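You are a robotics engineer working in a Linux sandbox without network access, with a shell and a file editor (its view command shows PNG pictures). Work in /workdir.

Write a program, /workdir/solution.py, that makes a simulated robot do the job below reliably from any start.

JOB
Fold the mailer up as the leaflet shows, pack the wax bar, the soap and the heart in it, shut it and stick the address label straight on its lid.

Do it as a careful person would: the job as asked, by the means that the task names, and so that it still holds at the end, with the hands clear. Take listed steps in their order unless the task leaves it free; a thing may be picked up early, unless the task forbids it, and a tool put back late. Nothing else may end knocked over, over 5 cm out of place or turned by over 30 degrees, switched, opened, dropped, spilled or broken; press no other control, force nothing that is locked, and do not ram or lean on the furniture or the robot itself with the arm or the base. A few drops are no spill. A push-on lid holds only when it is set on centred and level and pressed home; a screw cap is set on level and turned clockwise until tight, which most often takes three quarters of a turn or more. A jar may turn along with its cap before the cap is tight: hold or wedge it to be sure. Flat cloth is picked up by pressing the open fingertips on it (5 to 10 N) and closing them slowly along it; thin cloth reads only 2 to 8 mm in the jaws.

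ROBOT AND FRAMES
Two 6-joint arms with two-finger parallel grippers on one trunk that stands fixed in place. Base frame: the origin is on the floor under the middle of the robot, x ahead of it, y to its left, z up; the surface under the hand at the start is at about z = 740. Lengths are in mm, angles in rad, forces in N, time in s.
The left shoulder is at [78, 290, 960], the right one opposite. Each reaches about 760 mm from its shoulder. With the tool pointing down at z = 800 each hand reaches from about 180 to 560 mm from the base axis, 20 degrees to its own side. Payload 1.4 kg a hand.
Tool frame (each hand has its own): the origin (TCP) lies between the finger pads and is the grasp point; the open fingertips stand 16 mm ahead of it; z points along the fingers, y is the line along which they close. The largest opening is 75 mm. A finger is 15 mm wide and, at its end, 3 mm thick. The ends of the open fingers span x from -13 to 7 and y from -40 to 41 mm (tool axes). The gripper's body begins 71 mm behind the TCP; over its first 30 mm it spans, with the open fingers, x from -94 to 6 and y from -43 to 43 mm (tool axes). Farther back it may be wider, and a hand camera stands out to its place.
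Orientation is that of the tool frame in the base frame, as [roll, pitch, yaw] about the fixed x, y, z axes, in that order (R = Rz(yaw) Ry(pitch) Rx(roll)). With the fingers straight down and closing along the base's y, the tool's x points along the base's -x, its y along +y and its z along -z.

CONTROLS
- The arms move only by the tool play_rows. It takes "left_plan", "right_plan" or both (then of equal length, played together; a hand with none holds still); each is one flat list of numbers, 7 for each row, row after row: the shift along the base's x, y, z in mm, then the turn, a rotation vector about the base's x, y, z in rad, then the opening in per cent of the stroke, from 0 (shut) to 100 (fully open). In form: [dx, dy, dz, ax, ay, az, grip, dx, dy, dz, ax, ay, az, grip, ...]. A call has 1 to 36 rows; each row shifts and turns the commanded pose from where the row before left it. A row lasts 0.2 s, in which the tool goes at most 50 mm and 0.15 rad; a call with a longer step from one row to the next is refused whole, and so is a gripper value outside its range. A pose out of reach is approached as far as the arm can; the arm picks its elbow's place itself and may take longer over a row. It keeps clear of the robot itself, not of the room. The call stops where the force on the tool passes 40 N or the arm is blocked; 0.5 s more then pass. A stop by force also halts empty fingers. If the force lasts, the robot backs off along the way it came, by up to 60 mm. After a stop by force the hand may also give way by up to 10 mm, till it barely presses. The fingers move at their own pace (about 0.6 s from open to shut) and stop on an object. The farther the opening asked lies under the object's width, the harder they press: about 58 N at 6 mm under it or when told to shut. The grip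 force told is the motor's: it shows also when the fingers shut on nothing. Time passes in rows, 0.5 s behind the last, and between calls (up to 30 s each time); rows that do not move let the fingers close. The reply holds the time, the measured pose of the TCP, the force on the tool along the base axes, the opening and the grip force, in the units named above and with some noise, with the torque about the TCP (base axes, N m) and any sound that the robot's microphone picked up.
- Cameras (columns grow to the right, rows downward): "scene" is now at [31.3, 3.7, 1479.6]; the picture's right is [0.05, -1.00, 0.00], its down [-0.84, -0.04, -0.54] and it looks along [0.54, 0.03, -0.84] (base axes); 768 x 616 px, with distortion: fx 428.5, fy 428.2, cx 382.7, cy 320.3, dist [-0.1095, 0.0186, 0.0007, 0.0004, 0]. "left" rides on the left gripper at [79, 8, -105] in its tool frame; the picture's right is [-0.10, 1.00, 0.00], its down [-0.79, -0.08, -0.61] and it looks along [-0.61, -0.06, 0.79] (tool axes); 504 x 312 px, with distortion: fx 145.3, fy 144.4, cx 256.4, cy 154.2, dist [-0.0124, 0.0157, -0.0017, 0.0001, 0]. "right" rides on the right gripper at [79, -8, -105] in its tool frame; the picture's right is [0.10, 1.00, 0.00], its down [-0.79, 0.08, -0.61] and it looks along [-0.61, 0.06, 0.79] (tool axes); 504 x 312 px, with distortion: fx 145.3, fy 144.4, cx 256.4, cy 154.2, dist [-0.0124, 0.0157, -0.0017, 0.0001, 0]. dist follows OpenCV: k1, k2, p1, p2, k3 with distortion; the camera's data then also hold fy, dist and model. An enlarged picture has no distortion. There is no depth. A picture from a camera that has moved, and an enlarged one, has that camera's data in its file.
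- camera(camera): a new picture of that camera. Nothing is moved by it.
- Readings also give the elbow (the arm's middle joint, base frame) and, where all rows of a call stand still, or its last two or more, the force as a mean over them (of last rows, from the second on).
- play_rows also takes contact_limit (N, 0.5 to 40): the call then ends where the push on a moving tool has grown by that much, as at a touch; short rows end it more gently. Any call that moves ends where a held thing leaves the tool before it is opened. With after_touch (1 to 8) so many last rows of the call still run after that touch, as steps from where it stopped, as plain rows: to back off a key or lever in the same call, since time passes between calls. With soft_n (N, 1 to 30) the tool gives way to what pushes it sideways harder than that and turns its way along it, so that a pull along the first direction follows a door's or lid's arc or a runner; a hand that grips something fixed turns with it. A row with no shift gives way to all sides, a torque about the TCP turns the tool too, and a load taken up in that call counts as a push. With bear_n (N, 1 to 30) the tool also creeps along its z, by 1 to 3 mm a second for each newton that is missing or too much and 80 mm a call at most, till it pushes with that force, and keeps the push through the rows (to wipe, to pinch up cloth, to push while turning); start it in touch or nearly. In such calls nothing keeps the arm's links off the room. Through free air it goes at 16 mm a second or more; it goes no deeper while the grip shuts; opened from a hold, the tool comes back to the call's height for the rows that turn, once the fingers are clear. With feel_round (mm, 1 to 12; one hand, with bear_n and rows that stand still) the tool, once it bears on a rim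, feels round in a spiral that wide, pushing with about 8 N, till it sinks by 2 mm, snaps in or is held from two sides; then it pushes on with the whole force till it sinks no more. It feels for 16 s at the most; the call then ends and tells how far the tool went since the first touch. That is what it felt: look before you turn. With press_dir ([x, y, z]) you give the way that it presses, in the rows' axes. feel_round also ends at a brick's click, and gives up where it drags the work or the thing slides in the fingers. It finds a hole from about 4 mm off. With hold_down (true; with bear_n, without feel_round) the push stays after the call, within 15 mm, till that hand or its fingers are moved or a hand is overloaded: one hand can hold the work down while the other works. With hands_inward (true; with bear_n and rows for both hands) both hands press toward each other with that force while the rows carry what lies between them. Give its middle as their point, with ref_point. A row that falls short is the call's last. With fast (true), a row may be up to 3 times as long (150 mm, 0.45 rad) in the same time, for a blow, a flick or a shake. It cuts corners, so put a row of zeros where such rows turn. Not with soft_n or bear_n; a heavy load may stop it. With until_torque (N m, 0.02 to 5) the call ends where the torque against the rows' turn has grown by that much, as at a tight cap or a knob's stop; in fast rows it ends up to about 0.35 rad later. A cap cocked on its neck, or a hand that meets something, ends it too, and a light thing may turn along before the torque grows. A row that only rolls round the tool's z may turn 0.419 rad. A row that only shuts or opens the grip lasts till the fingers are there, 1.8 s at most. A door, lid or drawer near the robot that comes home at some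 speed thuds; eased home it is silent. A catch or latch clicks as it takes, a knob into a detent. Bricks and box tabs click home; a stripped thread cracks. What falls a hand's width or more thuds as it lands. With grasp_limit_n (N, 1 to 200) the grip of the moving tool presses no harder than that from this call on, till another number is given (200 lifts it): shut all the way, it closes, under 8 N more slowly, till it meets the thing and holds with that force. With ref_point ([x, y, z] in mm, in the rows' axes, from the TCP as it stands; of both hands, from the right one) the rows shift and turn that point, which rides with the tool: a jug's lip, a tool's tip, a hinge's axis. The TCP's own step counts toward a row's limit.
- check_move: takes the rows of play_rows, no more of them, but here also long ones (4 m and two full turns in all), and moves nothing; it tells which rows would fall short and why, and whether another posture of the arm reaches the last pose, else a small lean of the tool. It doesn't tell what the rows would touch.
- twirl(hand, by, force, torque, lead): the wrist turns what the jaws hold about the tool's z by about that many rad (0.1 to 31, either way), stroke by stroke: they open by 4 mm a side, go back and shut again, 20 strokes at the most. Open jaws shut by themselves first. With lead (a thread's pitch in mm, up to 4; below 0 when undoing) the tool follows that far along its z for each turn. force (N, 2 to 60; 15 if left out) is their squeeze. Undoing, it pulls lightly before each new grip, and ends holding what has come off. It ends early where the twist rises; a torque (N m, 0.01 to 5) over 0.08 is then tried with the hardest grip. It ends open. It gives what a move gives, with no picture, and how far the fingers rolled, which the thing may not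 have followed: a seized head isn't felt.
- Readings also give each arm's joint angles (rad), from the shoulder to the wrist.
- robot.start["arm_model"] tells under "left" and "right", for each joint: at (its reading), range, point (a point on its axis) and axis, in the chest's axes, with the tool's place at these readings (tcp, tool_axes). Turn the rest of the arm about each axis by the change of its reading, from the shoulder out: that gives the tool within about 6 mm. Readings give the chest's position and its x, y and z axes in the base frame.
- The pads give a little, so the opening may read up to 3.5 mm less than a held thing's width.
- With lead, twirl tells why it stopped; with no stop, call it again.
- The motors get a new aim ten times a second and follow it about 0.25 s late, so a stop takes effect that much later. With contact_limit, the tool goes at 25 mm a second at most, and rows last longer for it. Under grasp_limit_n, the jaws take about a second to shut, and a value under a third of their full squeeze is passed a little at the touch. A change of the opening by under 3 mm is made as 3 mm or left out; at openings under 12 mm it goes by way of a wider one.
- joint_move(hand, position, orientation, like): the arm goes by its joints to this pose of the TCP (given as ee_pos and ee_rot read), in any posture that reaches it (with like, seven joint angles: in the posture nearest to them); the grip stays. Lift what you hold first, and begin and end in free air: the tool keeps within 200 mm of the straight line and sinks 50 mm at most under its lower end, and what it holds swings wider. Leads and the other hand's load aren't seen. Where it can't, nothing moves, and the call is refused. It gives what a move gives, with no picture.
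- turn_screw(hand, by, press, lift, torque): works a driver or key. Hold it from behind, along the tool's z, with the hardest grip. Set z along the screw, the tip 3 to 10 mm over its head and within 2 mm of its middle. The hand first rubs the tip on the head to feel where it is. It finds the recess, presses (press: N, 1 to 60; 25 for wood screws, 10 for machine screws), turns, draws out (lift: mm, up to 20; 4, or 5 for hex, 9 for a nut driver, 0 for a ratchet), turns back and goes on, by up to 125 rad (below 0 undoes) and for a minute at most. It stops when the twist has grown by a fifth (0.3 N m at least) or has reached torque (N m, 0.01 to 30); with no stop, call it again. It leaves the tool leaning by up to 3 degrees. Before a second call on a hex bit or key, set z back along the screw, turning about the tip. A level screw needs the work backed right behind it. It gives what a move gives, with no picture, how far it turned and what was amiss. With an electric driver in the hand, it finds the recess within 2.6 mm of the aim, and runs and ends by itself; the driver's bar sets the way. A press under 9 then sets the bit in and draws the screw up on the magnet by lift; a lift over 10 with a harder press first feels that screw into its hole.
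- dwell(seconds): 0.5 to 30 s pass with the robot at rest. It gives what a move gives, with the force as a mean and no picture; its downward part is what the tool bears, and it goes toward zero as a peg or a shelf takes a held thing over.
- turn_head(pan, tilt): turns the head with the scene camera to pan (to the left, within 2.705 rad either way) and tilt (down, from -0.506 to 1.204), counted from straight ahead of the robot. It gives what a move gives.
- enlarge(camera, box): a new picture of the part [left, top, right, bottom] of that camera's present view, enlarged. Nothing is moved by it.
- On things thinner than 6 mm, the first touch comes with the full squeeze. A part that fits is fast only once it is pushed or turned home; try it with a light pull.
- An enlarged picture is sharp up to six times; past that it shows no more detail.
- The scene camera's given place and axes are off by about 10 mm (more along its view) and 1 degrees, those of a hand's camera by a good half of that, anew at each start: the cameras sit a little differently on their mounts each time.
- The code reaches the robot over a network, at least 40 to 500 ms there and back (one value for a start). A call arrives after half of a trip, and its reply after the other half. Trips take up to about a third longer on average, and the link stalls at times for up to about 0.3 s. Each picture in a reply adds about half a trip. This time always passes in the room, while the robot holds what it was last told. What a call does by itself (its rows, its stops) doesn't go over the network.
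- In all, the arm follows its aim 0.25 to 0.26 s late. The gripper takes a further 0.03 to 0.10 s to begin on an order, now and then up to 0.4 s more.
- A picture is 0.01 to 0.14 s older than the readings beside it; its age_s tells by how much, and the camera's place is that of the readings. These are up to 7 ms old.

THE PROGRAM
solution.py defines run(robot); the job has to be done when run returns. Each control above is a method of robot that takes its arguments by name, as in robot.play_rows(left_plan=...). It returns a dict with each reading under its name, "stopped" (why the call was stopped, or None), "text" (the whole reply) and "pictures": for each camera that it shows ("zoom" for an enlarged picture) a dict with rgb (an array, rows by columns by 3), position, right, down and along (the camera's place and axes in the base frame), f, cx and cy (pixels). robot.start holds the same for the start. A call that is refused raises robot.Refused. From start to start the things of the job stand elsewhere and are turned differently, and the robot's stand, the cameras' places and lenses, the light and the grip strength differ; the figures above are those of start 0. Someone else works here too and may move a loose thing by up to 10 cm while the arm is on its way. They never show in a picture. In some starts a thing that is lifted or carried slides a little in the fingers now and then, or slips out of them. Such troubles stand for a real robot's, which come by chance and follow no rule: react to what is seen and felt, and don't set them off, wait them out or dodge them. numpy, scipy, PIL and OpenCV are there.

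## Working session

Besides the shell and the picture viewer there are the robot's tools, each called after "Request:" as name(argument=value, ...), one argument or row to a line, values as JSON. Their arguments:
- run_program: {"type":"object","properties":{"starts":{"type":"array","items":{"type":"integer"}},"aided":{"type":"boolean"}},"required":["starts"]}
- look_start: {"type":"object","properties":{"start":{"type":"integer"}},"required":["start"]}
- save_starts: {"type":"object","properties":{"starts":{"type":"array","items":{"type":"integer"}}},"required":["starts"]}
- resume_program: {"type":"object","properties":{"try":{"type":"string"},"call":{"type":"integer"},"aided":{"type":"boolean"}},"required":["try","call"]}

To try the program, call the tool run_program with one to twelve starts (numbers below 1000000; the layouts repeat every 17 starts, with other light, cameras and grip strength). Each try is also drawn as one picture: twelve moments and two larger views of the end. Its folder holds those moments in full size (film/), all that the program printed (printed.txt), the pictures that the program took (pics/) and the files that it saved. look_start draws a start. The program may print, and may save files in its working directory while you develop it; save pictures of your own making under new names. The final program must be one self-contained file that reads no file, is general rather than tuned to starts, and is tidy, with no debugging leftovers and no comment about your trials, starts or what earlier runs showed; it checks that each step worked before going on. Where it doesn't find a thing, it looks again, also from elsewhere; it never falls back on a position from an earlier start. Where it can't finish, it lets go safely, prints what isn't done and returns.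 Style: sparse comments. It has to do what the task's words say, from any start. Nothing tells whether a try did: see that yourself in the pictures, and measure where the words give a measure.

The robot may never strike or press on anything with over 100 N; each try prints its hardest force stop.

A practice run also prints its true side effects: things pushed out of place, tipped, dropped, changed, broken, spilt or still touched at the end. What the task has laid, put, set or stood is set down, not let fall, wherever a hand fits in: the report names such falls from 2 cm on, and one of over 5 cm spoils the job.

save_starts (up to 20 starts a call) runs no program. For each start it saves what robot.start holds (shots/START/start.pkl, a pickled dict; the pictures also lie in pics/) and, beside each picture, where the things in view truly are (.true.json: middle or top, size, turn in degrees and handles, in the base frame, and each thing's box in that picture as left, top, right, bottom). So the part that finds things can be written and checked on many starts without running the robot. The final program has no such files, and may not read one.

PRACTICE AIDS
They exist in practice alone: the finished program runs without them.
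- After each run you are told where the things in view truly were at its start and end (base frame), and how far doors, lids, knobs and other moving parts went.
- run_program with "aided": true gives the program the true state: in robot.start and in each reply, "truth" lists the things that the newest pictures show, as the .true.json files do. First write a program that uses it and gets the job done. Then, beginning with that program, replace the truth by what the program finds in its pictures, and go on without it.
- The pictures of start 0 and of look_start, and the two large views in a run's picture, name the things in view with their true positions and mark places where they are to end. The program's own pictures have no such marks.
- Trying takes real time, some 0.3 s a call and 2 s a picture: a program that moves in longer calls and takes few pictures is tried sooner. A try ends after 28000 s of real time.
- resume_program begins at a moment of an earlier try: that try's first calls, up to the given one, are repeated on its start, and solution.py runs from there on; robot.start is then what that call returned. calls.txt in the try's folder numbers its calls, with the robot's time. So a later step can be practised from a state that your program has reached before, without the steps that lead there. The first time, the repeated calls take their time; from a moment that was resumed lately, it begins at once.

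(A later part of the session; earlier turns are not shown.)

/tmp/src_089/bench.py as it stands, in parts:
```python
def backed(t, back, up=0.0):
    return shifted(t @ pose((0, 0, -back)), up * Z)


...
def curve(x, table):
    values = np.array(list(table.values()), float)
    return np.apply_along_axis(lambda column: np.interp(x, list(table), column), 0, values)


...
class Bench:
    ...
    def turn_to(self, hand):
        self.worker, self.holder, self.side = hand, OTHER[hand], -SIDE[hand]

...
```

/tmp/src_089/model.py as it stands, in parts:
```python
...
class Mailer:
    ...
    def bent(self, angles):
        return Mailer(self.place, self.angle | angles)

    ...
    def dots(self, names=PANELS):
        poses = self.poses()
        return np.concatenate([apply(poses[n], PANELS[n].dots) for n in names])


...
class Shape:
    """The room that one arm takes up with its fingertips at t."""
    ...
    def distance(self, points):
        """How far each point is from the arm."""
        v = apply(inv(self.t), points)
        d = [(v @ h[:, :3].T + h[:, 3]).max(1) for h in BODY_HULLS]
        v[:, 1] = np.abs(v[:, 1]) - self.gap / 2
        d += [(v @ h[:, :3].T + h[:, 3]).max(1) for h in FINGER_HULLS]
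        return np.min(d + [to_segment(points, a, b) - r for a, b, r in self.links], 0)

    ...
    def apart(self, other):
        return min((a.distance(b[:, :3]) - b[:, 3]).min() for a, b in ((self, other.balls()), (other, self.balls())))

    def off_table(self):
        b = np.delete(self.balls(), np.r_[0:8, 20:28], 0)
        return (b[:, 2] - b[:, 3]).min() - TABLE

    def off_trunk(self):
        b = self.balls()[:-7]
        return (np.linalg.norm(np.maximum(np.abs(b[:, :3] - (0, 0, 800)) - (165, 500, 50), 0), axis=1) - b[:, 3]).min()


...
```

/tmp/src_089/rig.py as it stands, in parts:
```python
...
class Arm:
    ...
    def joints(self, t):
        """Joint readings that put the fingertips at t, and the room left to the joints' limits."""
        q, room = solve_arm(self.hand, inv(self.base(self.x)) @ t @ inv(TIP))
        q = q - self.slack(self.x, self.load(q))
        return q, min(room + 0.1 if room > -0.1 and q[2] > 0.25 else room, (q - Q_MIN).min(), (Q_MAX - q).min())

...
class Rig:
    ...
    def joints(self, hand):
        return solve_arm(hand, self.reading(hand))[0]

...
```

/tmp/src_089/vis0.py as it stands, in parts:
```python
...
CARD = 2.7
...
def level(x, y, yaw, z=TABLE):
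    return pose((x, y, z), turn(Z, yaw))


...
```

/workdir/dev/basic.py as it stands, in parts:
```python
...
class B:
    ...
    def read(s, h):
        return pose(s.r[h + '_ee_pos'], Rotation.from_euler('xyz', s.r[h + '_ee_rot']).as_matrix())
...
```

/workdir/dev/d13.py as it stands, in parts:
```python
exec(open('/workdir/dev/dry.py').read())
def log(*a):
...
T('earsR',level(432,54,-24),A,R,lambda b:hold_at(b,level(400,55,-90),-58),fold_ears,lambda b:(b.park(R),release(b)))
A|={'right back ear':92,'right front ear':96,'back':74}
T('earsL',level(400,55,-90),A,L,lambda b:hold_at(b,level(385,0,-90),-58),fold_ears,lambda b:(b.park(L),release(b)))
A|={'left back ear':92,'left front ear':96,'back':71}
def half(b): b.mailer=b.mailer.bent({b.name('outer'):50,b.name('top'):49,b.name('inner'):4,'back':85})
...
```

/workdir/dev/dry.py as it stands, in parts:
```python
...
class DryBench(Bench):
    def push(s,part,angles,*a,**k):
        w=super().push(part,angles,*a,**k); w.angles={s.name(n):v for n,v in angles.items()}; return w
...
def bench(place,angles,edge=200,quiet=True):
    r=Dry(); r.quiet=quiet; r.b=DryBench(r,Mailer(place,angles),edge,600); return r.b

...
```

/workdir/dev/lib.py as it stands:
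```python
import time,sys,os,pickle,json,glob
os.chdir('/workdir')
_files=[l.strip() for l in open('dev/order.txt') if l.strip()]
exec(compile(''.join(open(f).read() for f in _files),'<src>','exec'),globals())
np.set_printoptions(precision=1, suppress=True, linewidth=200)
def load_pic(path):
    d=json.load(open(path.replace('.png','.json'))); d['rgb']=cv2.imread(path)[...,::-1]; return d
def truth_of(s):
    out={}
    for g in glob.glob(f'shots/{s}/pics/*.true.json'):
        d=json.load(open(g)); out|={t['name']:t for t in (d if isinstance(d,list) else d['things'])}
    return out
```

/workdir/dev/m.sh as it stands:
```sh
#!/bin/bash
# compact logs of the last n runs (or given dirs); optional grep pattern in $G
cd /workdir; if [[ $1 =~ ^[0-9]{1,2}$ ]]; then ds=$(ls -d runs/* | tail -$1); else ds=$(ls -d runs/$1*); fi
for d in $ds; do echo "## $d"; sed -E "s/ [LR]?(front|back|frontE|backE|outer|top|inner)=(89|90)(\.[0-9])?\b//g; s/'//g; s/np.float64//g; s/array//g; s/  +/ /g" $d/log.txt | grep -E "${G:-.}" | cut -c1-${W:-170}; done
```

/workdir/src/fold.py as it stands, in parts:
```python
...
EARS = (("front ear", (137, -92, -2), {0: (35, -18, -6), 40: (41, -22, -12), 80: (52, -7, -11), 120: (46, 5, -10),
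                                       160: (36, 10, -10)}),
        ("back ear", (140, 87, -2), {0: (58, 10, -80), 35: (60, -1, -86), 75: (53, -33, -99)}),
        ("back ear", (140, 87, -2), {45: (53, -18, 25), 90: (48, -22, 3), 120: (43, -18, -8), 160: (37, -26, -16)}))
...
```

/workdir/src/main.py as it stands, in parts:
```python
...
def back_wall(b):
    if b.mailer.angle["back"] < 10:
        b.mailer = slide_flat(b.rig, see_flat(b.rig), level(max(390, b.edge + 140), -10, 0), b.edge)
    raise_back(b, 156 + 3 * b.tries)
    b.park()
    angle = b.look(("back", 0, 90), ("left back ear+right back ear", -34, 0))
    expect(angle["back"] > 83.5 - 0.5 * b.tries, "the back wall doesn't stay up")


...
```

```bash
cd /workdir && G='RETRY|FAILED|STOP|CATCH|LOWROOM|^touch|^back ear|^rest ' W=210 dev/m.sh 090 | head -150
```

```text
## runs/090_start100
 LOWROOM 15 left 0.05 [44. 60. 40. 85. 91. 96.]
 LOWROOM 21 left 0.0 [ 40. 66. 14. 85. 107. 30.]
 LOWROOM 219 left 0.05 [ -4. 85. 18. 85. 32. -20.]
 LOWROOM 219 left 0.0 [ -1. 90. 14. 87. 34. -17.]
RETRY an arm was held up on its way
 LOWROOM 220 left 0.01 [ -2. 89. 16. 87. 34. -18.]
 LOWROOM 220 left -0.05 [ -3. 89. 14. 91. 34. -20.]
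 LOWROOM 220 left -0.11 [ -4. 88. 14. 94. 34. -23.]
 LOWROOM 220 left -0.15 [ -4. 86. 14. 97. 34. -23.]
 LOWROOM 220 left -0.19 [ -4. 84. 14. 99. 34. -23.]
 LOWROOM 221 left 0.03 [ -6. 79. 20. 86. 38. -21.]
 LOWROOM 232 left 0.05 [-10. 69. 36. 85. 48. -13.]
 LOWROOM 232 left 0.0 [ -1. 90. 14. 87. 34. -18.]
RETRY an arm was held up on its way
 LOWROOM 233 left 0.06 [ -1. 88. 19. 85. 34. -17.]
 LOWROOM 233 left -0.03 [ -2. 89. 14. 89. 34. -19.]
 LOWROOM 233 left -0.09 [ -3. 88. 14. 93. 35. -22.]
 LOWROOM 233 left -0.12 [ -3. 86. 14. 95. 35. -22.]
 LOWROOM 233 left -0.16 [ -3. 84. 14. 97. 35. -22.]
 LOWROOM 234 left 0.03 [ -5. 79. 20. 86. 38. -20.]
 STOP 234 stopped in row 16 (left hand): the arm was blocked; the commanded pose is now the measured one
 LOWROOM 247 left 0.06 [ -8. 74. 31. 85. 45. -14.]
 LOWROOM 247 left 0.0 [ -1. 90. 14. 87. 34. -18.]
RETRY an arm was held up on its way
 LOWROOM 248 left -0.02 [ -2. 89. 14. 89. 34. -19.]
 LOWROOM 248 left -0.08 [ -4. 88. 14. 93. 35. -22.]
 LOWROOM 248 left -0.12 [ -4. 86. 14. 95. 35. -22.]
 LOWROOM 248 left -0.16 [ -4. 84. 14. 97. 35. -22.]
 LOWROOM 249 left 0.03 [ -6. 79. 20. 86. 38. -21.]
 STOP 249 stopped in row 16 (left hand): the arm was blocked; the commanded pose is now the measured one
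 LOWROOM 261 left 0.05 [ -8. 74. 31. 85. 45. -15.]
 LOWROOM 261 left 0.0 [ -1. 90. 14. 87. 34. -18.]
RETRY an arm was held up on its way
 LOWROOM 262 left -0.03 [ -3. 89. 14. 90. 34. -20.]
 LOWROOM 262 left -0.09 [ -4. 88. 14. 93. 34. -23.]
 LOWROOM 262 left -0.13 [ -4. 86. 14. 95. 34. -23.]
 LOWROOM 262 left -0.17 [ -4. 84. 14. 98. 34. -23.]
 LOWROOM 263 left 0.03 [ -6. 79. 20. 86. 38. -21.]
 STOP 263 stopped in row 16 (left hand): the arm was blocked; the commanded pose is now the measured one
FAILED Traceback (most recent call last):
## runs/090_start101
RETRY the tabs havent clicked home
RETRY the tabs havent clicked home
RETRY the tabs havent clicked home
RETRY the tabs havent clicked home
FAILED Traceback (most recent call last):
## runs/090_start102
 LOWROOM 1 left 0.05 [21. 7. 88. 85. 90. 24.]
## runs/090_start103
RETRY an ear doesnt stay in
## runs/090_start104
 LOWROOM 181 right 0.06 [ 4. 73. 30. 85. 43. -12.]
 LOWROOM 181 right 0.0 [ 5. 89. 13. 87. 30. -12.]
 STOP 312 stopped in row 2 (left hand): the held thing left the tool; the commanded pose is now the measured one
## runs/090_start105
 LOWROOM 23 left 0.0 [ 43. 65. 14. 82. 107. 34.]
 STOP 64 stopped in row 5 (left hand): the held thing left the tool; the commanded pose is now the measured one
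 STOP 105 stopped in row 24 (right hand): the force on the tool passed its limit at 40 N (the readings are from after the stop); the commanded pose is now the m
## runs/090_start66
 LOWROOM 15 left 0.03 [43. 62. 37. 86. 91. 96.]
 LOWROOM 21 left 0.0 [ 39. 66. 14. 84. 107. 30.]
 STOP 49 stopped in row 4 (left hand): the held thing left the tool; the commanded pose is now the measured one
 LOWROOM 227 left 0.05 [ -4. 86. 18. 85. 32. -21.]
 LOWROOM 227 left 0.0 [ -2. 90. 14. 87. 34. -18.]
RETRY an arm was held up on its way
 LOWROOM 228 left 0.03 [ -1. 89. 17. 86. 34. -18.]
 LOWROOM 228 left -0.03 [ -2. 90. 14. 90. 34. -20.]
 LOWROOM 228 left -0.1 [ -4. 89. 14. 93. 34. -23.]
 LOWROOM 228 left -0.13 [ -4. 87. 14. 96. 34. -23.]
 LOWROOM 228 left -0.17 [ -4. 85. 14. 98. 34. -23.]
 LOWROOM 229 left 0.03 [ -6. 80. 19. 86. 38. -22.]
 STOP 229 stopped in row 16 (left hand): the arm was blocked; the commanded pose is now the measured one
 LOWROOM 241 left 0.06 [ -7. 74. 31. 85. 45. -15.]
 LOWROOM 241 left 0.0 [ -1. 90. 14. 87. 34. -19.]
## runs/090_start80
 LOWROOM 219 left 0.04 [ -1. 80. 34. 86. 35. -20.]
## runs/090_start87
 LOWROOM 180 right 0.04 [ 5. 86. 20. 86. 31. -12.]
RETRY an ear doesnt stay in
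## runs/090_start93
 LOWROOM 188 right 0.05 [ 5. 79. 24. 85. 40. -12.]
 LOWROOM 188 right 0.0 [ 6. 89. 13. 86. 31. -12.]
## runs/090_start95
 LOWROOM 233 left 0.05 [ -2. 81. 25. 85. 33. -23.]
 LOWROOM 233 left 0.02 [ -0. 85. 24. 87. 34. -21.]
## runs/090_start97
 STOP 50 stopped in row 1 (left hand): the force on the tool passed its limit at 40 N (the readings are from after the stop); the commanded pose is now the mea
```

```bash
cd /workdir && for s in 103 87 80 101; do G='^[0-9]+ (touch|back ear|rest )|==== [34]|RETRY' W=170 dev/m.sh 090_start$s; done | head -90
```

```text
## runs/090_start103
==== 3 folding the right ears
171 touch RfrontE=7 RbackE=-19 @=(404, 53, 741, -89, 0) L[-59.5 -60.1 37.5] e[ 0.3 -1.6 -0.8] f[-0.1 -0.2 -7.5] g2.9 R[135.3 -59.6 35.5] e[-1.7 4.3 1.4] f[ 0.7 -0. 1.7] g
185 rest RfrontE=95 @=(405, 55, 741, -88, 0) L[-59.8 -60.1 37.5] e[-0. -1.6 -0.8] f[-0. -0.1 -7.6] g2.9 R[119.2 -18.4 95.4] e[ 1.5 2.3 -3.3] f[ 0.6 -0.3 1.1] g0.0
188 touch RbackE=-3 @=(404, 55, 742, -89, 0) L[-60. -60.3 37.4] e[-0.2 -1.8 -0.9] f[-0.1 -0.2 -7.6] g2.9 R[138.3 75.1 24.8] e[ 1.6 -4.3 -2.5] f[ 0.2 -0.5 0.4] g0.0
196 back ear RbackE=77 L[-59.9 -60.4 37.6] e[-0. -1.9 -0.7] f[-0. -0.2 -7.7] g2.9 R[107.6 18.2 34. ] e[-2.2 -1.4 -0. ] f[-0.4 -0.4 0.4] g0.0
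198 rest RbackE=43 L[-60. -60.4 37.6] e[-0.1 -1.9 -0.7] f[ 0. -0.2 -7.8] g2.9 R[177.1 47.4 53. ] e[ 1.4 0.5 -0.8] f[-0.6 -0. 0.2] g0.0
201 touch RbackE=54 L[-60. -60.5 37.6] e[-0.2 -1.9 -0.7] f[ 0.1 -0.1 -7.8] g2.9 R[126.3 26.7 31.4] e[-2.4 -5.6 -1.1] f[-0.6 0.1 -0.5] g0.0
211 back ear RbackE=156 back=72 @=(404, 55, 741, -89, 0) L[-60. -60.6 37.6] e[-0.2 -2. -0.7] f[ 0.1 -0.1 -7.8] g2.9 R[53.2 46.1 31.5] e[-0.3 2.4 0.2] f[ 0.3 -0.1 0.6] g0.
213 rest RbackE=92 @=(404, 55, 742, -89, 0) L[-60. -60.6 37.6] e[-0.2 -2. -0.7] f[ 0.1 -0.1 -7.8] g2.9 R[118.4 11.5 95.9] e[ 1.3 0.3 -0.3] f[-0.8 0.3 -0.3] g0.0
==== 4 folding the left ears
228 touch LfrontE=8 L[-135.4 -61.5 37.9] e[1.6 3. 3.8] f[ 1.6 2.3 -3.5] g0.6 R[ 56.5 -59.9 37.4] e[-1.1 2.2 -0.9] f[ 1.5 -0.9 -6. ] g2.9
242 rest LfrontE=100 @=(394, -4, 741, -92, 0) L[-117.2 -26.2 98.6] e[ 0.5 -5. -0.8] f[-0. 0. 0.2] g0.6 R[ 57.3 -59.3 37.2] e[-0.3 2.8 -1.1] f[ 1.3 -1. -6. ] g2.9
245 touch LbackE=-22 L[-138.1 75.8 23. ] e[-0.7 -6.3 -0.6] f[-0.4 -0.7 0.8] g0.6 R[ 57.5 -59.2 37.1] e[-0.1 2.9 -1.2] f[ 1.2 -0.9 -6.1] g2.9
253 back ear L[-105.8 22.9 40.2] e[ 4. -3.3 -0.4] f[-0.9 -0.3 1. ] g0.6 R[ 57.5 -59.1 37.1] e[-0.1 3.1 -1.2] f[ 1.2 -0.9 -6.1] g2.9
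255 rest L[-174.9 50.9 57.3] e[ 0.8 -1.6 1.5] f[-0.2 -0.4 0.3] g0.6 R[ 57.5 -59.1 37.1] e[-0.1 3.1 -1.2] f[ 1.2 -0.9 -6.1] g2.9
258 touch L[-122.6 31.8 38.6] e[ 6.2 -6.6 1.7] f[ 0.6 0. -0.4] g0.6 R[ 57.5 -59.1 37.1] e[-0.1 3.1 -1.2] f[ 1.2 -0.9 -6.1] g2.9
268 back ear back=78 L[-54.7 51.3 34.5] e[-1.2 1.9 0.9] f[ 0.6 0.5 -1.2] g0.6 R[ 57.5 -59.1 37.1] e[-0.1 3. -1.2] f[ 1.2 -0.8 -6.2] g2.9
270 rest L[-117.7 13.4 104. ] e[-0.7 -4.5 0.8] f[ 2.8 2.4 -3.2] g0.6 R[ 57.5 -59.1 37.1] e[-0.1 3.1 -1.2] f[ 1.2 -0.8 -6.2] g2.9
RETRY an ear doesnt stay in
286 touch LbackE=-6 L[-135.9 78.9 23.3] e[-0.5 -5.4 -1.5] f[-0.8 -0.8 0.8] g0.6 R[ 58.6 -61.7 37.9] e[ 0.1 4.3 -0.4] f[ 0.9 -0.9 -6.6] g2.9
294 back ear LbackE=82 @=(394, -1, 741, -91, 0) L[-106.5 18. 37.8] e[ 3.2 -4.6 0.6] f[ 0.8 -0. 0.2] g0.6 R[ 58.8 -61.8 37.8] e[ 0.3 4.2 -0.5] f[ 0.8 -0.8 -6.6] g2.9
296 rest LbackE=46 L[-173.3 47.3 58.2] e[ 2.4 -2.1 3.3] f[-0.7 -0.8 0.4] g0.6 R[ 58.8 -61.8 37.8] e[ 0.3 4.2 -0.5] f[ 0.8 -0.8 -6.6] g2.9
299 touch LbackE=58 L[-124.3 28.7 37.2] e[ 4.4 -6.4 2.5] f[ 2.2 1.1 -1.9] g0.6 R[ 58.9 -61.9 37.8] e[ 0.4 4.1 -0.5] f[ 0.8 -0.8 -6.7] g2.9
309 back ear LbackE=160 back=70 @=(394, -2, 741, -91, 0) L[-52.6 48.5 34.8] e[0.9 2.2 2.4] f[ 0.6 1.1 -1.1] g0.6 R[ 59. -61.8 37.8] e[ 0.5 4.2 -0.5] f[ 0.8 -0.9 -6.7] g2.
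311 rest LbackE=94 L[-115.7 11.5 102. ] e[ 1.3 -2.7 2.5] f[ 1.6 1.5 -2.4] g0.6 R[ 59. -62. 37.7] e[ 0.5 4. -0.6] f[ 0.8 -0.9 -6.6] g2.9
348 rest L[-177.2 -34.8 139.6] e[-0.7 0.2 3.6] f[ 1.2 -0.1 -1.6] g12.5 R[ 18.4 -61.3 37.5] e[-0.9 -0.5 -0.8] f[ 0.6 -0.2 -11.2] g2.9
## runs/090_start87
==== 3 folding the right ears
165 touch RfrontE=7 RbackE=-20 L[-59.5 -60.3 37.5] e[-1.5 1.4 -0.8] f[ 0.1 -0.2 -7.8] g2.8 R[136.4 -61.1 36.6] e[-0.6 3. 2.4] f[-0.4 1.1 -1. ] g0.0
179 rest RfrontE=96 @=(396, 59, 742, -88, 0) L[-59.9 -60.1 37.4] e[-1.8 1.6 -0.9] f[ 0.1 -0.3 -7.7] g2.8 R[118.9 -21.7 99. ] e[ 1.2 -0.8 -0. ] f[-0.5 0.2 -0.5] g0.0
182 touch RbackE=1 @=(395, 59, 741, -88, 0) L[-60.1 -60.2 37.3] e[-2.1 1.5 -1. ] f[ 0.2 -0.2 -7.8] g2.8 R[137.5 90.6 62.8] e[ 1.3 10.2 35.8] f[-3.1 -2.8 -6. ] g0.0
190 back ear RbackE=3 @=(395, 63, 742, -88, 0) L[-62.2 -61.3 37.2] e[-4.1 0.4 -1.1] f[ 0.9 0. -8.9] g2.8 R[106.4 -6.4 19.7] e[ -3.3 -26.2 -14.5] f[-0. 0.5 0. ] g0.0
192 rest L[-62.2 -61.3 37.2] e[-4.1 0.4 -1.1] f[ 0.9 0. -8.9] g2.8 R[176.6 47.2 55.5] e[0.9 0.2 1.6] f[-0.8 0.3 -0.6] g0.0
195 touch L[-62.2 -61.3 37.2] e[-4.1 0.4 -1.1] f[ 0.9 0. -8.9] g2.8 R[123.6 25.5 31.6] e[-5.1 -7. -1.1] f[-0.1 0.3 0.4] g0.0
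205 back ear back=88 L[-62.2 -61.3 37.1] e[-4.1 0.5 -1.2] f[ 0.8 0. -8.8] g2.8 R[52.9 46.7 33.1] e[-0.6 2.9 1.8] f[-0.2 0.2 -0.5] g0.0
207 rest L[-62.2 -61.3 37.1] e[-4.1 0.5 -1.2] f[ 0.8 0. -8.8] g2.8 R[118.2 11.2 96.6] e[ 1.2 -0.2 0.2] f[-0.7 0.5 -0.8] g0.0
RETRY an ear doesnt stay in
223 touch RbackE=14 L[-56.1 -61.2 37. ] e[ 0.6 0.2 -1.3] f[-0.2 -0.3 -6.6] g2.8 R[139. 58.8 28. ] e[-1.1 -2.7 -1.2] f[ 0.7 -1. 0.5] g0.0
230 back ear RbackE=78 L[-56.1 -61.2 37. ] e[ 0.6 0.2 -1.3] f[-0.2 -0.3 -6.6] g2.8 R[107.6 17.8 35.7] e[-2.1 -0.5 3.4] f[-1.7 0.4 -0.8] g0.0
232 rest RbackE=44 L[-56.1 -61.1 37. ] e[ 0.6 0.3 -1.3] f[-0.2 -0.3 -6.6] g2.8 R[176.8 44.9 53.4] e[ 1. -0.7 0.1] f[-0.4 0.1 -0.3] g0.0
235 touch RbackE=55 L[-56.1 -61. 37. ] e[ 0.6 0.4 -1.3] f[-0.2 -0.4 -6.5] g2.8 R[126.9 25.1 29.4] e[-1.8 -5.9 -2. ] f[-0.5 0.1 -0.4] g0.0
245 back ear RbackE=157 back=74 L[-56.1 -61. 37. ] e[ 0.6 0.4 -1.3] f[-0.2 -0.4 -6.5] g2.8 R[53.4 44.4 31.9] e[-0.1 1.9 1.3] f[-0.4 1. -0.6] g0.0
247 rest RbackE=92 L[-56.1 -61. 37. ] e[ 0.6 0.4 -1.3] f[-0.2 -0.4 -6.5] g2.8 R[117.8 9. 94. ] e[ 0.7 -0.9 -0.4] f[-0.6 0.3 -0.4] g0.0
==== 4 folding the left ears
262 touch LfrontE=6 @=(380, 2, 741, -89, 0) L[-135.7 -61.4 35.8] e[1.3 3.4 1.8] f[0.2 0.4 0.5] g0.0 R[ 58.4 -61.4 39.4] e[0.4 2.8 1.1] f[-0.4 -0.2 -8.5] g2.8
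276 rest LfrontE=98 @=(383, 0, 741, -91, 0) L[-118.3 -24.6 98.3] e[-0.6 -3. -1.5] f[-0. -0.2 0.5] g0.0 R[ 58.9 -60.8 38.9] e[0.9 3.4 0.6] f[-0.2 -0.4 -8.2] g2.8
279 touch LbackE=0 @=(382, 0, 742, -91, 0) L[-135.4 78.9 21.8] e[ 1.4 -4.1 -1.9] f[-0.7 0.2 0.5] g0.0 R[ 59. -60.8 38.8] e[1. 3.4 0.5] f[-0.1 -0.4 -8.1] g2.8
287 back ear LbackE=77 @=(382, 1, 741, -90, 0) L[-106.4 24.8 42.1] e[ 3.3 -0.5 2.3] f[0.3 0. 0.3] g0.0 R[ 58.9 -60.9 38.9] e[1. 3.3 0.6] f[-0. -0.4 -8.1] g2.8
289 rest LbackE=43 L[-175.3 51.1 56.5] e[ 0.5 -0.7 0.9] f[ 0.1 0.2 -0.1] g0.0 R[ 58.9 -60.8 38.9] e[1. 3.4 0.6] f[-0. -0.4 -8.1] g2.8
292 touch LbackE=55 L[-124.8 33. 35.3] e[ 4. -4.6 -1.1] f[-0.9 -1.2 1.4] g0.0 R[ 58.9 -60.9 38.9] e[1. 3.3 0.6] f[-0. -0.4 -8.1] g2.8
302 back ear LbackE=156 back=70 L[-53.4 50.2 34.1] e[0.1 1.6 0.8] f[ 1. 1.2 -0.8] g0.0 R[ 58.9 -60.8 38.8] e[1. 3.4 0.5] f[ 0. -0.4 -8. ] g2.8
304 rest LbackE=92 L[-116.2 16.3 103.5] e[ 0.9 -0.7 1.2] f[ 0.8 0.3 -0.7] g0.0 R[ 58.9 -60.9 38.8] e[1. 3.3 0.5] f[ 0.1 -0.5 -8. ] g2.8
341 rest L[-176.6 -32.9 138.5] e[-0.2 2.1 2.5] f[ 1. -0. -1.1] g18.4 R[ 20.4 -60.8 37.6] e[ 1.2 0.7 -0.7] f[ 0.1 -0.1 -11.9] g2.8
## runs/090_start80
==== 3 folding the right ears
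147 touch RfrontE=7 RbackE=-24 @=(404, 70, 741, -87, 0) L[-55.1 -60.4 35.9] e[ 0.3 2.7 -2.4] f[-1.3 -0.6 -5.4] g2.7 R[135.3 -60.4 36.2] e[-1.7 3.6 2.1] f[0.3 0.2 0.5] g0.
161 rest RfrontE=94 @=(405, 72, 742, -86, 0) L[-55.3 -60.2 36. ] e[ 0.1 2.9 -2.3] f[-1.3 -0.7 -5.4] g2.7 R[119.2 -20.1 97.7] e[ 1.5 0.6 -1.1] f[-0.4 0.2 0. ] g0.0
164 touch RbackE=-11 @=(405, 71, 742, -87, 0) L[-55.3 -60.2 35.9] e[ 0.1 2.9 -2.4] f[-1.2 -0.6 -5.5] g2.7 R[134.2 81.2 27.1] e[-0.5 -1.6 -0.3] f[-0.2 0.2 0.1] g0.0
172 back ear RbackE=79 L[-55.4 -60.3 35.9] e[-0. 2.8 -2.4] f[-1.2 -0.6 -5.5] g2.7 R[106.5 17.1 31.7] e[-3.2 -1.6 -1.1] f[ 0.5 -0.4 0.8] g0.0
174 rest RbackE=44 L[-55.4 -60.3 35.8] e[-0. 2.8 -2.5] f[-1.2 -0.6 -5.4] g2.7 R[176.7 46. 52.6] e[ 1. -0. -0.9] f[-0.2 -0.1 0. ] g0.0
177 touch RbackE=56 L[-55.4 -60.3 35.8] e[-0. 2.8 -2.5] f[-1.2 -0.6 -5.4] g2.7 R[125.9 25.5 30.5] e[-2.8 -5.9 -1.2] f[-0.5 -0. -0.4] g0.0
187 back ear RbackE=156 back=76 L[-55.5 -60.3 35.8] e[-0.1 2.8 -2.5] f[-1.2 -0.6 -5.4] g2.7 R[54.4 43. 29.9] e[ 1. 0.2 -1. ] f[-0.4 0.8 -0. ] g0.0
189 rest RbackE=91 L[-55.5 -60.3 35.8] e[-0.1 2.8 -2.5] f[-1.2 -0.6 -5.4] g2.7 R[119.5 10. 93.9] e[ 2.5 -0.4 -1.1] f[-0.9 0.4 -0.7] g0.0
==== 4 folding the left ears
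204 touch LfrontE=8 @=(386, 10, 742, -89, 0) L[-134.2 -59.9 36.1] e[2.8 4.4 2. ] f[-1. -0.1 1.9] g0.0 R[ 58.8 -61.3 35.2] e[ 0.9 -1. -3.1] f[ 1.9 -0.7 -5.7] g2.7
218 rest LfrontE=97 @=(389, 8, 741, -90, 0) L[-118.5 -21.1 97.6] e[-0.8 -0.1 -1.5] f[-0.1 -0. 0.5] g0.0 R[ 59.5 -60.5 35. ] e[ 1.6 -0.2 -3.3] f[ 1.7 -0.7 -5.9] g2.7
221 touch LbackE=-5 @=(388, 8, 742, -90, 0) L[-135.8 82.2 19.9] e[ 0. -2.1 -4.3] f[-0.9 -0.6 0.9] g0.0 R[ 59.7 -60.6 35. ] e[ 1.8 -0.4 -3.3] f[ 1.6 -0.7 -6. ] g2.7
229 back ear LbackE=81 @=(387, 9, 741, -89, 0) L[-105.5 23.4 39.1] e[ 4.2 -0.4 0.6] f[-1.3 -1.2 1.2] g0.0 R[ 59.8 -60.6 35. ] e[ 1.9 -0.3 -3.3] f[ 1.6 -0.7 -6.1] g2.7
231 rest LbackE=45 L[-176.4 51.2 55.1] e[-0.7 0.8 -0.1] f[ 0. -0.4 -0. ] g0.0 R[ 59.9 -60.7 35. ] e[ 1.9 -0.4 -3.3] f[ 1.5 -0.6 -6.2] g2.7
234 touch LbackE=56 L[-124.7 32.8 34. ] e[ 4. -3.4 -1.5] f[-1.2 -0.9 1.7] g0.0 R[ 59.9 -60.7 35. ] e[ 2. -0.4 -3.3] f[ 1.5 -0.6 -6.2] g2.7
244 back ear LbackE=160 back=71 L[-52.3 50. 32.1] e[ 1.2 2.7 -0.8] f[-1.1 -0.6 1.9] g0.0 R[ 59.9 -60.7 35. ] e[ 2. -0.4 -3.3] f[ 1.5 -0.6 -6.2] g2.7
246 rest LbackE=93 L[-116. 14.6 97.8] e[ 1. -0.8 -3. ] f[-2.2 -1.9 2.8] g0.0 R[ 59.9 -60.7 35. ] e[ 2. -0.4 -3.3] f[ 1.5 -0.6 -6.2] g2.7
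283 rest L[-176.1 -33. 134.3] e[ 0.4 2. -1.8] f[-0.8 -0.5 0.9] g18.0 R[ 20.6 -64.2 36.7] e[ 0.3 -2.9 -1.6] f[ 0.7 -0. -11.5] g2.7
## runs/090_start101
==== 3 folding the right ears
171 touch RfrontE=8 RbackE=-13 L[-59.2 -62. 37.9] e[-0.5 -0.4 -0.4] f[ 0. -0.2 -7.8] g2.8 R[135.5 -60.8 35.8] e[-1.5 3.6 1.7] f[0.3 0.3 0.8] g0.0
185 rest RfrontE=95 @=(414, 44, 742, -90, 0) L[-60.3 -61.8 37.4] e[-1.6 -0.2 -0.9] f[ 0.2 -0.3 -7.8] g3.0 R[118.9 -20.9 97.6] e[ 1.2 0.3 -1.7] f[ 0. -0.1 0.4] g0.0
188 touch RbackE=0 @=(413, 44, 742, -90, 0) L[-60.7 -62. 37.4] e[-2. -0.4 -0.9] f[ 0.4 -0.2 -8. ] g2.8 R[137.3 72.5 25.2] e[-0.7 -4.1 -1.9] f[ 0.6 -0.3 0.5] g0.0
196 back ear RbackE=78 @=(413, 44, 742, -91, 0) L[-60.9 -62.1 37.3] e[-2.2 -0.5 -1. ] f[ 0.4 -0.2 -8. ] g2.8 R[106.9 18.6 34.8] e[-2.8 -2. -0.4] f[-0.3 -0.1 1.2] g0.0
198 rest RbackE=44 L[-60.9 -62.1 37.3] e[-2.2 -0.5 -1. ] f[ 0.4 -0.2 -8. ] g2.8 R[176.5 47.6 53.9] e[ 0.8 -0.2 -0.3] f[-0.3 0.1 -0. ] g0.0
201 touch RbackE=54 L[-61. -62.1 37.3] e[-2.3 -0.5 -1. ] f[ 0.5 -0.2 -8. ] g2.8 R[126.4 27.2 31.3] e[-2.4 -6.1 -2.1] f[-0.1 -0.3 -0.1] g0.0
211 back ear RbackE=158 back=70 @=(413, 44, 741, -91, 0) L[-61.1 -62.2 37.3] e[-2.4 -0.5 -1. ] f[ 0.5 -0.2 -8. ] g2.8 R[52.9 47.3 33.1] e[-0.6 2.8 1.4] f[-0.1 0.3 0.1] g0
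213 rest RbackE=93 @=(413, 44, 742, -91, 0) L[-61.1 -62.2 37.3] e[-2.4 -0.5 -1. ] f[ 0.5 -0.2 -8. ] g2.8 R[117.7 10.3 95.1] e[ 0.7 -2. -2.4] f[ 0.3 -0.4 0.6] g0.0
==== 4 folding the left ears
228 touch LfrontE=7 L[-135.8 -61.6 36. ] e[1.2 2.7 2. ] f[-0.1 0.4 -0. ] g0.0 R[ 57.7 -61.1 36.7] e[-0.5 -1.7 -1.6] f[ 1.2 -0.7 -6.1] g2.8
242 rest LfrontE=97 @=(396, -14, 741, -93, 0) L[-119.2 -25. 98.1] e[-1.5 -3.9 -1.2] f[ 0.9 0.4 -0.1] g0.0 R[ 58.8 -60.6 36.4] e[ 0.6 -1.2 -1.9] f[ 0.9 -0.7 -6.4] g2.8
245 touch LbackE=3 @=(395, -14, 741, -92, 0) L[-138.2 75.2 22.3] e[-0. -5.5 -1.1] f[-0.3 -0.2 0.7] g0.0 R[ 58.7 -60.9 36.4] e[ 0.5 -1.4 -1.9] f[ 0.9 -0.7 -6.4] g2.8
253 back ear LbackE=77 @=(394, -14, 742, -92, 0) L[-107.8 25.4 42.9] e[ 1.9 -2.6 0.8] f[ 1.5 0.5 -0. ] g0.0 R[ 58.9 -61.1 36.4] e[ 0.7 -1.7 -1.9] f[ 0.8 -0.7 -6.6] g2.8
255 rest LbackE=43 @=(394, -14, 741, -92, 0) L[-176.9 52.9 57.2] e[-1.1 -1. 1.1] f[ 0.8 0.3 -0.2] g0.0 R[ 58.9 -61.1 36.4] e[ 0.7 -1.7 -1.9] f[ 0.8 -0.7 -6.6] g2.8
```

```bash
cd /workdir && sed -n '/==== 4/,/RETRY/p' runs/090_start103/log.txt | cut -c1-260; ls runs/090_start103/pics | sed -n '1,200p' | tr '\n' ' '
```

```text
==== 4 folding the left ears
look 0.91 [397.8 54.8 -88.6] front=77.3 back=72.7 LbackE=-21.8 RfrontE=95.6 RbackE=92.2 front=77
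look 0.96 [386.0 -0.3 -89.9] front=86.3 back=73.0 LbackE=-15.9 RfrontE=95.6 RbackE=92.2 front=86 @=(391, -2, 741, -90, 0)
228 touch LfrontE=8 L[-135.4  -61.5   37.9] e[1.6 3.  3.8] f[ 1.6  2.3 -3.5] g0.6 R[ 56.5 -59.9  37.4] e[-1.1  2.2 -0.9] f[ 1.5 -0.9 -6. ] g2.9
240 front ear L[-56.9 -44.3  35.9] e[-0.6 -0.7  0.5] f[ 0.9 -0.8 -0.5] g0.6 R[ 57.2 -59.3  37.2] e[-0.4  2.8 -1.1] f[ 1.3 -0.9 -6. ] g2.9
242 rest LfrontE=100 @=(394, -4, 741, -92, 0) L[-117.2  -26.2   98.6] e[ 0.5 -5.  -0.8] f[-0.   0.   0.2] g0.6 R[ 57.3 -59.3  37.2] e[-0.3  2.8 -1.1] f[ 1.3 -1.  -6. ] g2.9
go left 9 0.0
245 touch LbackE=-22 L[-138.1   75.8   23. ] e[-0.7 -6.3 -0.6] f[-0.4 -0.7  0.8] g0.6 R[ 57.5 -59.2  37.1] e[-0.1  2.9 -1.2] f[ 1.2 -0.9 -6.1] g2.9
253 back ear  L[-105.8   22.9   40.2] e[ 4.  -3.3 -0.4] f[-0.9 -0.3  1. ] g0.6 R[ 57.5 -59.1  37.1] e[-0.1  3.1 -1.2] f[ 1.2 -0.9 -6.1] g2.9
255 rest  L[-174.9   50.9   57.3] e[ 0.8 -1.6  1.5] f[-0.2 -0.4  0.3] g0.6 R[ 57.5 -59.1  37.1] e[-0.1  3.1 -1.2] f[ 1.2 -0.9 -6.1] g2.9
go left 2 0.0
258 touch  L[-122.6   31.8   38.6] e[ 6.2 -6.6  1.7] f[ 0.6  0.  -0.4] g0.6 R[ 57.5 -59.1  37.1] e[-0.1  3.1 -1.2] f[ 1.2 -0.9 -6.1] g2.9
268 back ear back=78 L[-54.7  51.3  34.5] e[-1.2  1.9  0.9] f[ 0.6  0.5 -1.2] g0.6 R[ 57.5 -59.1  37.1] e[-0.1  3.  -1.2] f[ 1.2 -0.8 -6.2] g2.9
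270 rest  L[-117.7   13.4  104. ] e[-0.7 -4.5  0.8] f[ 2.8  2.4 -3.2] g0.6 R[ 57.5 -59.1  37.1] e[-0.1  3.1 -1.2] f[ 1.2 -0.8 -6.2] g2.9
look 0.97 [390.1 -1.9 -91.4] front=77.5 back=78.6 LfrontE=100.2 LbackE=-22.3 RfrontE=95.6 RbackE=92.2 @=(395, -3, 741, -92, 0)
RETRY an ear doesn't stay in
000_left.json 000_left.png 000_right.json 000_right.png 000_scene.json 000_scene.png 003_scene.json 003_scene.png 004_scene.json 004_scene.png 005_zoom.json 005_zoom.png 008_left.json 008_left.png 009_zoom.json 009_zoom.png 011_left.json 011_left.png 015_left.json 015_left.png 017_left.json 017_left.png 020_left.json 020_left.png 022_left.json 022_left.png 025_left.json 025_left.png 027_left.json 027_left.png 031_right.json 031_right.png 032_zoom.json 032_zoom.png 035_right.json 035_right.png 038_right.json 038_right.png 040_right.json 040_right.png 043_right.json 043_right.png 045_right.json 045_right.png 048_right.json 048_right.png 050_right.json 050_right.png 053_right.json 053_right.png 056_scene.json 056_scene.png 057_zoom.json 057_zoom.png 058_zoom.json 058_zoom.png 061_zoom.json 061_zoom.png 064_zoom.json 064_zoom.png 067_zoom.json 067_zoom.png 080_zoom.json 080_zoom.png 082_zoom.json 082_zoom.png 095_zoom.json 095_zoom.png 097_zoom.json 097_zoom.png 111_zoom.json 111_zoom.png 112_scene.json 112_scene.png 113_zoom.json 113_zoom.png 118_scene.json 118_scene.png 119_zoom.json 119_zoom.png 124_scene.json 124_scene.png 125_zoom.json 125_zoom.png 130_scene.json 130_scene.png 131_zoom.json 131_zoom.png 135_scene.json 135_scene.png 136_zoom.json 136_zoom.png 147_zoom.json 147_zoom.png 158_zoom.json 158_zoom.png 161_zoom.json 161_zoom.png 173_zoom.json 173_zoom.png 194_zoom.json 194_zoom.png 197_zoom.json 197_zoom.png 203_zoom.json 203_zoom.png 207_zoom.json 207_zoom.png 222_zoom.json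 222_zoom.png 225_zoom.json 225_zoom.png 234_zoom.json 234_zoom.png 236_zoom.json 236_zoom.png 239_zoom.json 239_zoom.png 250_zoom.json 250_zoom.png 252_zoom.json 252_zoom.png 256_zoom.json 256_zoom.png 259_zoom.json 259_zoom.png 265_zoom.json 265_zoom.png 268_zoom.json 268_zoom.png 283_zoom.json 283_zoom.png 286_zoom.json 286_zoom.png 295_zoom.json 295_zoom.png 297_zoom.json 297_zoom.png 300_zoom.json 300_zoom.png 311_zoom.json 311_zoom.png 313_zoom.json 313_zoom.png 317_zoom.json 317_zoom.png 318_zoom.json 318_zoom.png 321_zoom.json 321_zoom.png 327_zoom.json 327_zoom.png 330_zoom.json 330_zoom.png 338_zoom.json 338_zoom.png 341_zoom.json 341_zoom.png 344_zoom.json 344_zoom.png 354_zoom.json 354_zoom.png 356_zoom.json 356_zoom.png 361_zoom.json 361_zoom.png 363_zoom.json 363_zoom.png 369_zoom.json 369_zoom.png 372_zoom.json 372_zoom.png 375_zoom.json 375_zoom.png 377_zoom.json 377_zoom.png 400_zoom.json 400_zoom.png 416_zoom.json 416_zoom.png 419_zoom.json 419_zoom.png 421_zoom.json 421_zoom.png 430_zoom.json 430_zoom.png 
```

```bash
cd /workdir && P=runs/090_start103/pics; cat dev/mont.py; python3 dev/mont.py a 3 600 $P/239_zoom.png $P/250_zoom.png $P/252_zoom.png $P/283_zoom.png $P/286_zoom.png $P/295_zoom.png
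```

```text
import sys
from PIL import Image
# usage: mont.py out cols width files...
out,cols,w=sys.argv[1],int(sys.argv[2]),int(sys.argv[3]); fs=sys.argv[4:]
from PIL import ImageDraw
ims=[]
for f in fs:
    im=Image.open(f).convert('RGB'); im=im.resize((w,int(im.height*w/im.width)),Image.LANCZOS)
    ImageDraw.Draw(im).text((3,3),f.split('/')[-1],fill=(255,255,0)); ims.append(im)
h=max(i.height for i in ims); rows=-(-len(ims)//cols)
W=Image.new('RGB',(w*cols,h*rows))
for j,im in enumerate(ims): W.paste(im,(w*(j%cols),h*(j//cols)))
W.save('/workdir/pics/'+out+'.png')
```

View /workdir/pics/a.png

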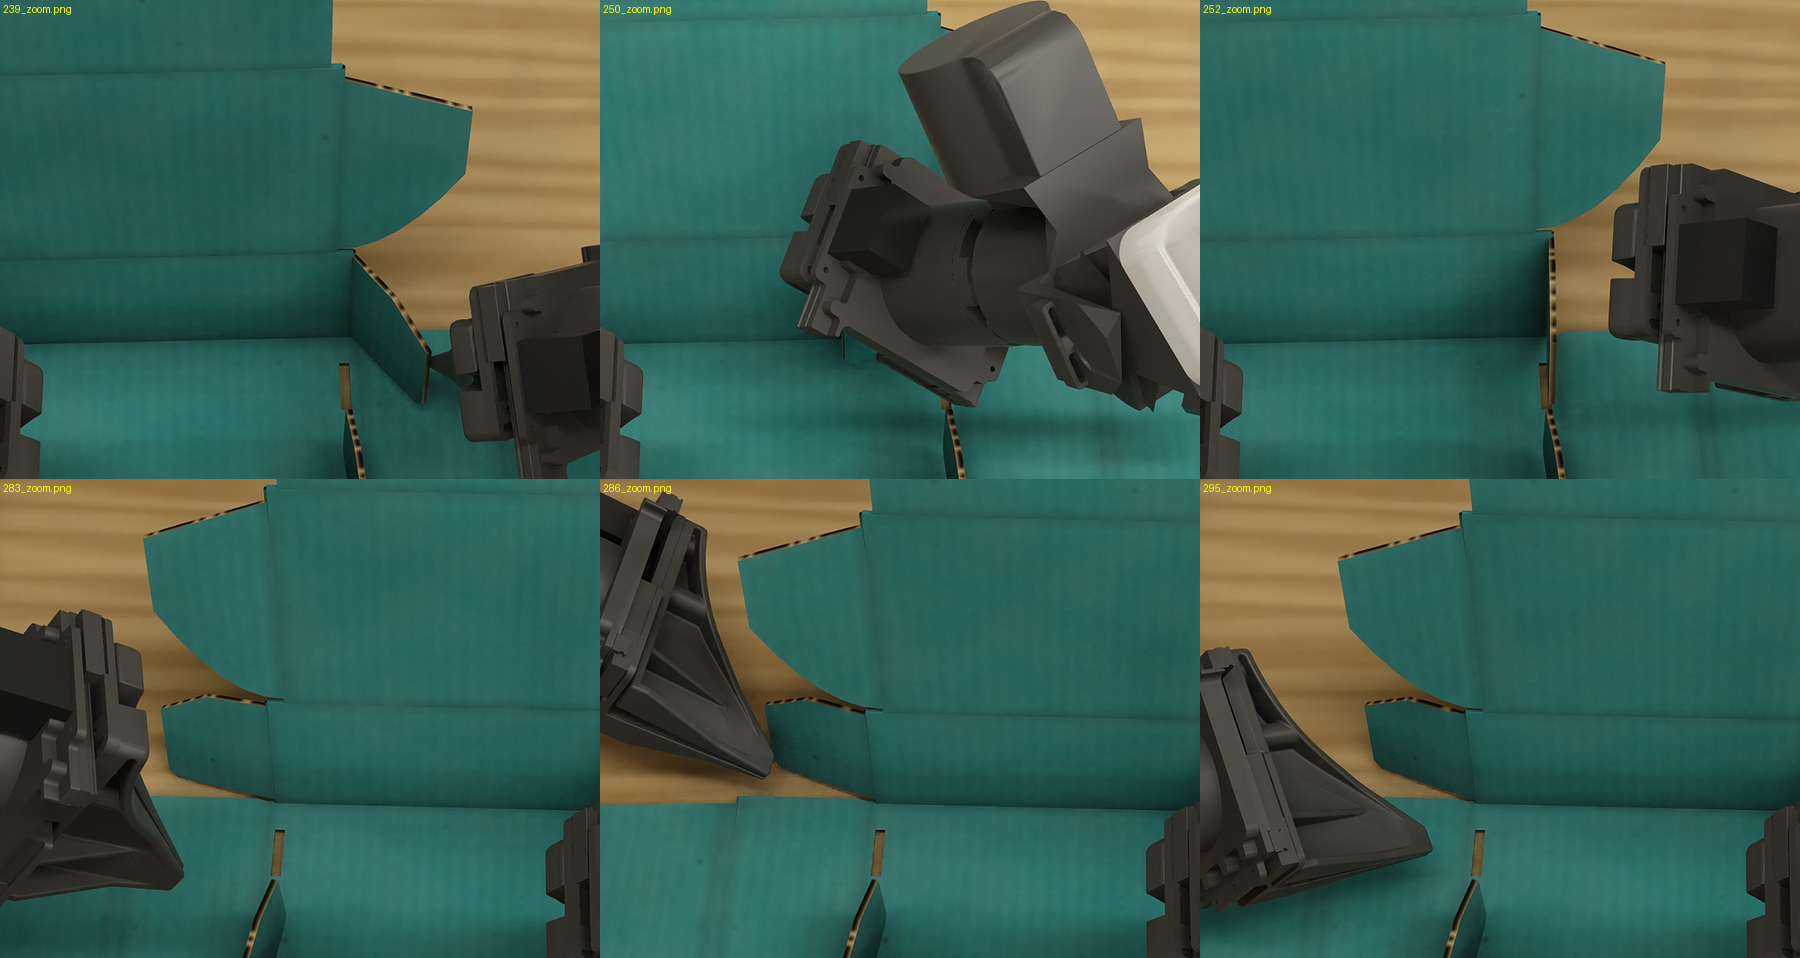

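```bash
cd /workdir && cat > dev/d50.py <<'E'
__name__='x'
exec(open('/workdir/dev/dry.py').read())
def case(hand,st,back):
    A={'front':87,'back':back,'left back ear':-18,'right back ear':-18,'left front ear':98,'right front ear':98}
    b=bench(level(*st),A,edge=240,quiet=2); b.turn_to(hand); return b
def report(hand,st,ears,lag=25,pre=(45,15)):
    b=case(hand,st,72 if hand==L else 84); arm=b.rig.arm[hand]; out=[]
    grab=b.push("front", {}, (-58, -96, CARD / 2), (-40, 0, 180)); osh=Shape(b.rig.arm[b.holder],grab.t,3)
    wing=np.concatenate([b.mailer.bent({'back':k}).dots([hand+' wing','lid'])[::2] for k in (68,75,82,89)])
    for (ear,p,leans),nows in zip(ears,((0,),(-26,-14),(45,))):
        at=lambda a: b.push(ear,{ear:a},p,curve(a,leans)).t
        ts=[backed(at(n-lag),*pre) for n in nows]+[at(n-lag) for n in nows]+[at(a) for a in range(min(nows),max(leans)+1,15)]
        sh=[Shape(arm,t,0) for t in ts]; q=np.degrees([arm.joints(t)[0] for t in ts])
        out.append(f"q3 {q[:,2].min():.0f} q4 {q[:,3].max():.0f} room {min(s.room for s in sh):.2f} trunk {min(s.off_trunk() for s in sh):.0f} tab {min(s.off_table() for s in sh):.0f} wing {min(s.distance(wing).min() for s in sh)-1.35:.0f} apart {min(s.apart(osh) for s in sh):.0f}")
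    print(hand,st,f"holder room {osh.room:.2f} trunk {osh.off_trunk():.0f}",*out,sep=' | ')
if True:
  for st in ((385,0,-90),(385,0,-85),(385,0,-80),(390,0,-78),(375,0,-90),(380,-15,-82)): report(L,st,EARS)
  for st in ((400,55,-90),(400,55,-95),(400,55,-100),(390,55,-90),(390,55,-98),(385,30,-95)): report(R,st,EARS)
  print()
  for l0 in ((55,5,-70),(56,5,-78),(58,2,-80)):
    e=list(EARS); e[1]=(e[1][0],e[1][1],e[1][2]|{0:l0}); report(L,(385,0,-90),e); report(R,(400,55,-90),e)
E
python3 dev/d50.py
```

```text
left | (385, 0, -90) | holder room 0.74 trunk 114 | q3 114 q4 23 room 0.30 trunk 62 tab 24 wing 6 apart 45 | q3 37 q4 81 room 0.12 trunk 109 tab 15 wing 21 apart 169 | q3 129 q4 -5 room 0.32 trunk 135 tab 16 wing -3 apart 45
left | (385, 0, -85) | holder room 0.81 trunk 121 | q3 119 q4 16 room 0.25 trunk 37 tab 24 wing 9 apart 45 | q3 62 q4 64 room 0.42 trunk 92 tab 15 wing 21 apart 169 | q3 132 q4 -15 room 0.45 trunk 117 tab 16 wing -3 apart 45
left | (385, 0, -80) | holder room 0.87 trunk 128 | q3 123 q4 10 room 0.22 trunk 20 tab 24 wing 12 apart 45 | q3 78 q4 51 room 0.50 trunk 77 tab 15 wing 21 apart 169 | q3 134 q4 -24 room 0.40 trunk 98 tab 16 wing -3 apart 45
left | (390, 0, -78) | holder room 0.81 trunk 135 | q3 123 q4 8 room 0.22 trunk 18 tab 24 wing 12 apart 45 | q3 82 q4 46 room 0.50 trunk 75 tab 15 wing 21 apart 169 | q3 134 q4 -25 room 0.37 trunk 94 tab 16 wing -3 apart 45
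left | (375, 0, -90) | holder room 0.70 trunk 104 | q3 117 q4 21 room 0.26 trunk 52 tab 24 wing 6 apart 45 | q3 47 q4 76 room 0.20 trunk 99 tab 15 wing 21 apart 169 | q3 131 q4 -6 room 0.32 trunk 128 tab 16 wing -3 apart 45
left | (380, -15, -82) | holder room 0.81 trunk 120 | q3 121 q4 11 room 0.24 trunk 22 tab 24 wing 12 apart 45 | q3 76 q4 51 room 0.50 trunk 78 tab 15 wing 21 apart 169 | q3 132 q4 -23 room 0.42 trunk 101 tab 16 wing -3 apart 45
right | (400, 55, -90) | holder room 0.74 trunk 129 | q3 104 q4 23 room 0.43 trunk 76 tab 24 wing 10 apart 45 | q3 36 q4 73 room 0.19 trunk 116 tab 24 wing 18 apart 170 | q3 120 q4 -16 room 0.54 trunk 132 tab 15 wing 2 apart 42
right | (400, 55, -95) | holder room 0.80 trunk 136 | q3 108 q4 16 room 0.39 trunk 51 tab 24 wing 12 apart 45 | q3 62 q4 54 room 0.50 trunk 100 tab 24 wing 18 apart 170 | q3 122 q4 -20 room 0.56 trunk 114 tab 15 wing 2 apart 42
right | (400, 55, -100) | holder room 0.65 trunk 143 | q3 112 q4 10 room 0.38 trunk 29 tab 24 wing 12 apart 45 | q3 80 q4 39 room 0.50 trunk 85 tab 24 wing 18 apart 170 | q3 124 q4 -22 room 0.45 trunk 97 tab 15 wing 2 apart 42
right | (390, 55, -90) | holder room 0.69 trunk 119 | q3 107 q4 21 room 0.40 trunk 67 tab 24 wing 10 apart 45 | q3 46 q4 68 room 0.30 trunk 106 tab 24 wing 18 apart 170 | q3 122 q4 -17 room 0.55 trunk 124 tab 15 wing 2 apart 42
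right | (390, 55, -98) | holder room 0.72 trunk 130 | q3 113 q4 11 room 0.35 trunk 29 tab 24 wing 12 apart 45 | q3 78 q4 42 room 0.50 trunk 81 tab 24 wing 18 apart 170 | q3 126 q4 -22 room 0.45 trunk 96 tab 15 wing 2 apart 42
right | (385, 30, -95) | holder room 0.77 trunk 121 | q3 115 q4 14 room 0.30 trunk 37 tab 24 wing 12 apart 45 | q3 68 q4 56 room 0.50 trunk 85 tab 24 wing 18 apart 170 | q3 129 q4 -23 room 0.49 trunk 104 tab 15 wing 2 apart 42

left | (385, 0, -90) | holder room 0.74 trunk 114 | q3 114 q4 23 room 0.30 trunk 62 tab 24 wing 6 apart 45 | q3 59 q4 63 room 0.44 trunk 109 tab 21 wing 16 apart 169 | q3 129 q4 -5 room 0.32 trunk 135 tab 16 wing -3 apart 45
right | (400, 55, -90) | holder room 0.74 trunk 129 | q3 104 q4 23 room 0.43 trunk 76 tab 24 wing 10 apart 45 | q3 58 q4 56 room 0.47 trunk 116 tab 28 wing 11 apart 170 | q3 120 q4 -16 room 0.54 trunk 132 tab 15 wing 2 apart 42
left | (385, 0, -90) | holder room 0.74 trunk 114 | q3 114 q4 23 room 0.30 trunk 62 tab 24 wing 6 apart 45 | q3 58 q4 64 room 0.42 trunk 109 tab 19 wing 18 apart 169 | q3 129 q4 -5 room 0.32 trunk 135 tab 16 wing -3 apart 45
right | (400, 55, -90) | holder room 0.74 trunk 129 | q3 104 q4 23 room 0.43 trunk 76 tab 24 wing 10 apart 45 | q3 57 q4 56 room 0.46 trunk 116 tab 28 wing 13 apart 170 | q3 120 q4 -16 room 0.54 trunk 132 tab 15 wing 2 apart 42
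left | (385, 0, -90) | holder room 0.74 trunk 114 | q3 114 q4 23 room 0.30 trunk 62 tab 24 wing 6 apart 45 | q3 66 q4 57 room 0.48 trunk 109 tab 16 wing 20 apart 169 | q3 129 q4 -5 room 0.32 trunk 135 tab 16 wing -3 apart 45
right | (400, 55, -90) | holder room 0.74 trunk 129 | q3 104 q4 23 room 0.43 trunk 76 tab 24 wing 10 apart 45 | q3 66 q4 47 room 0.50 trunk 116 tab 25 wing 16 apart 170 | q3 120 q4 -16 room 0.54 trunk 132 tab 15 wing 2 apart 42
```

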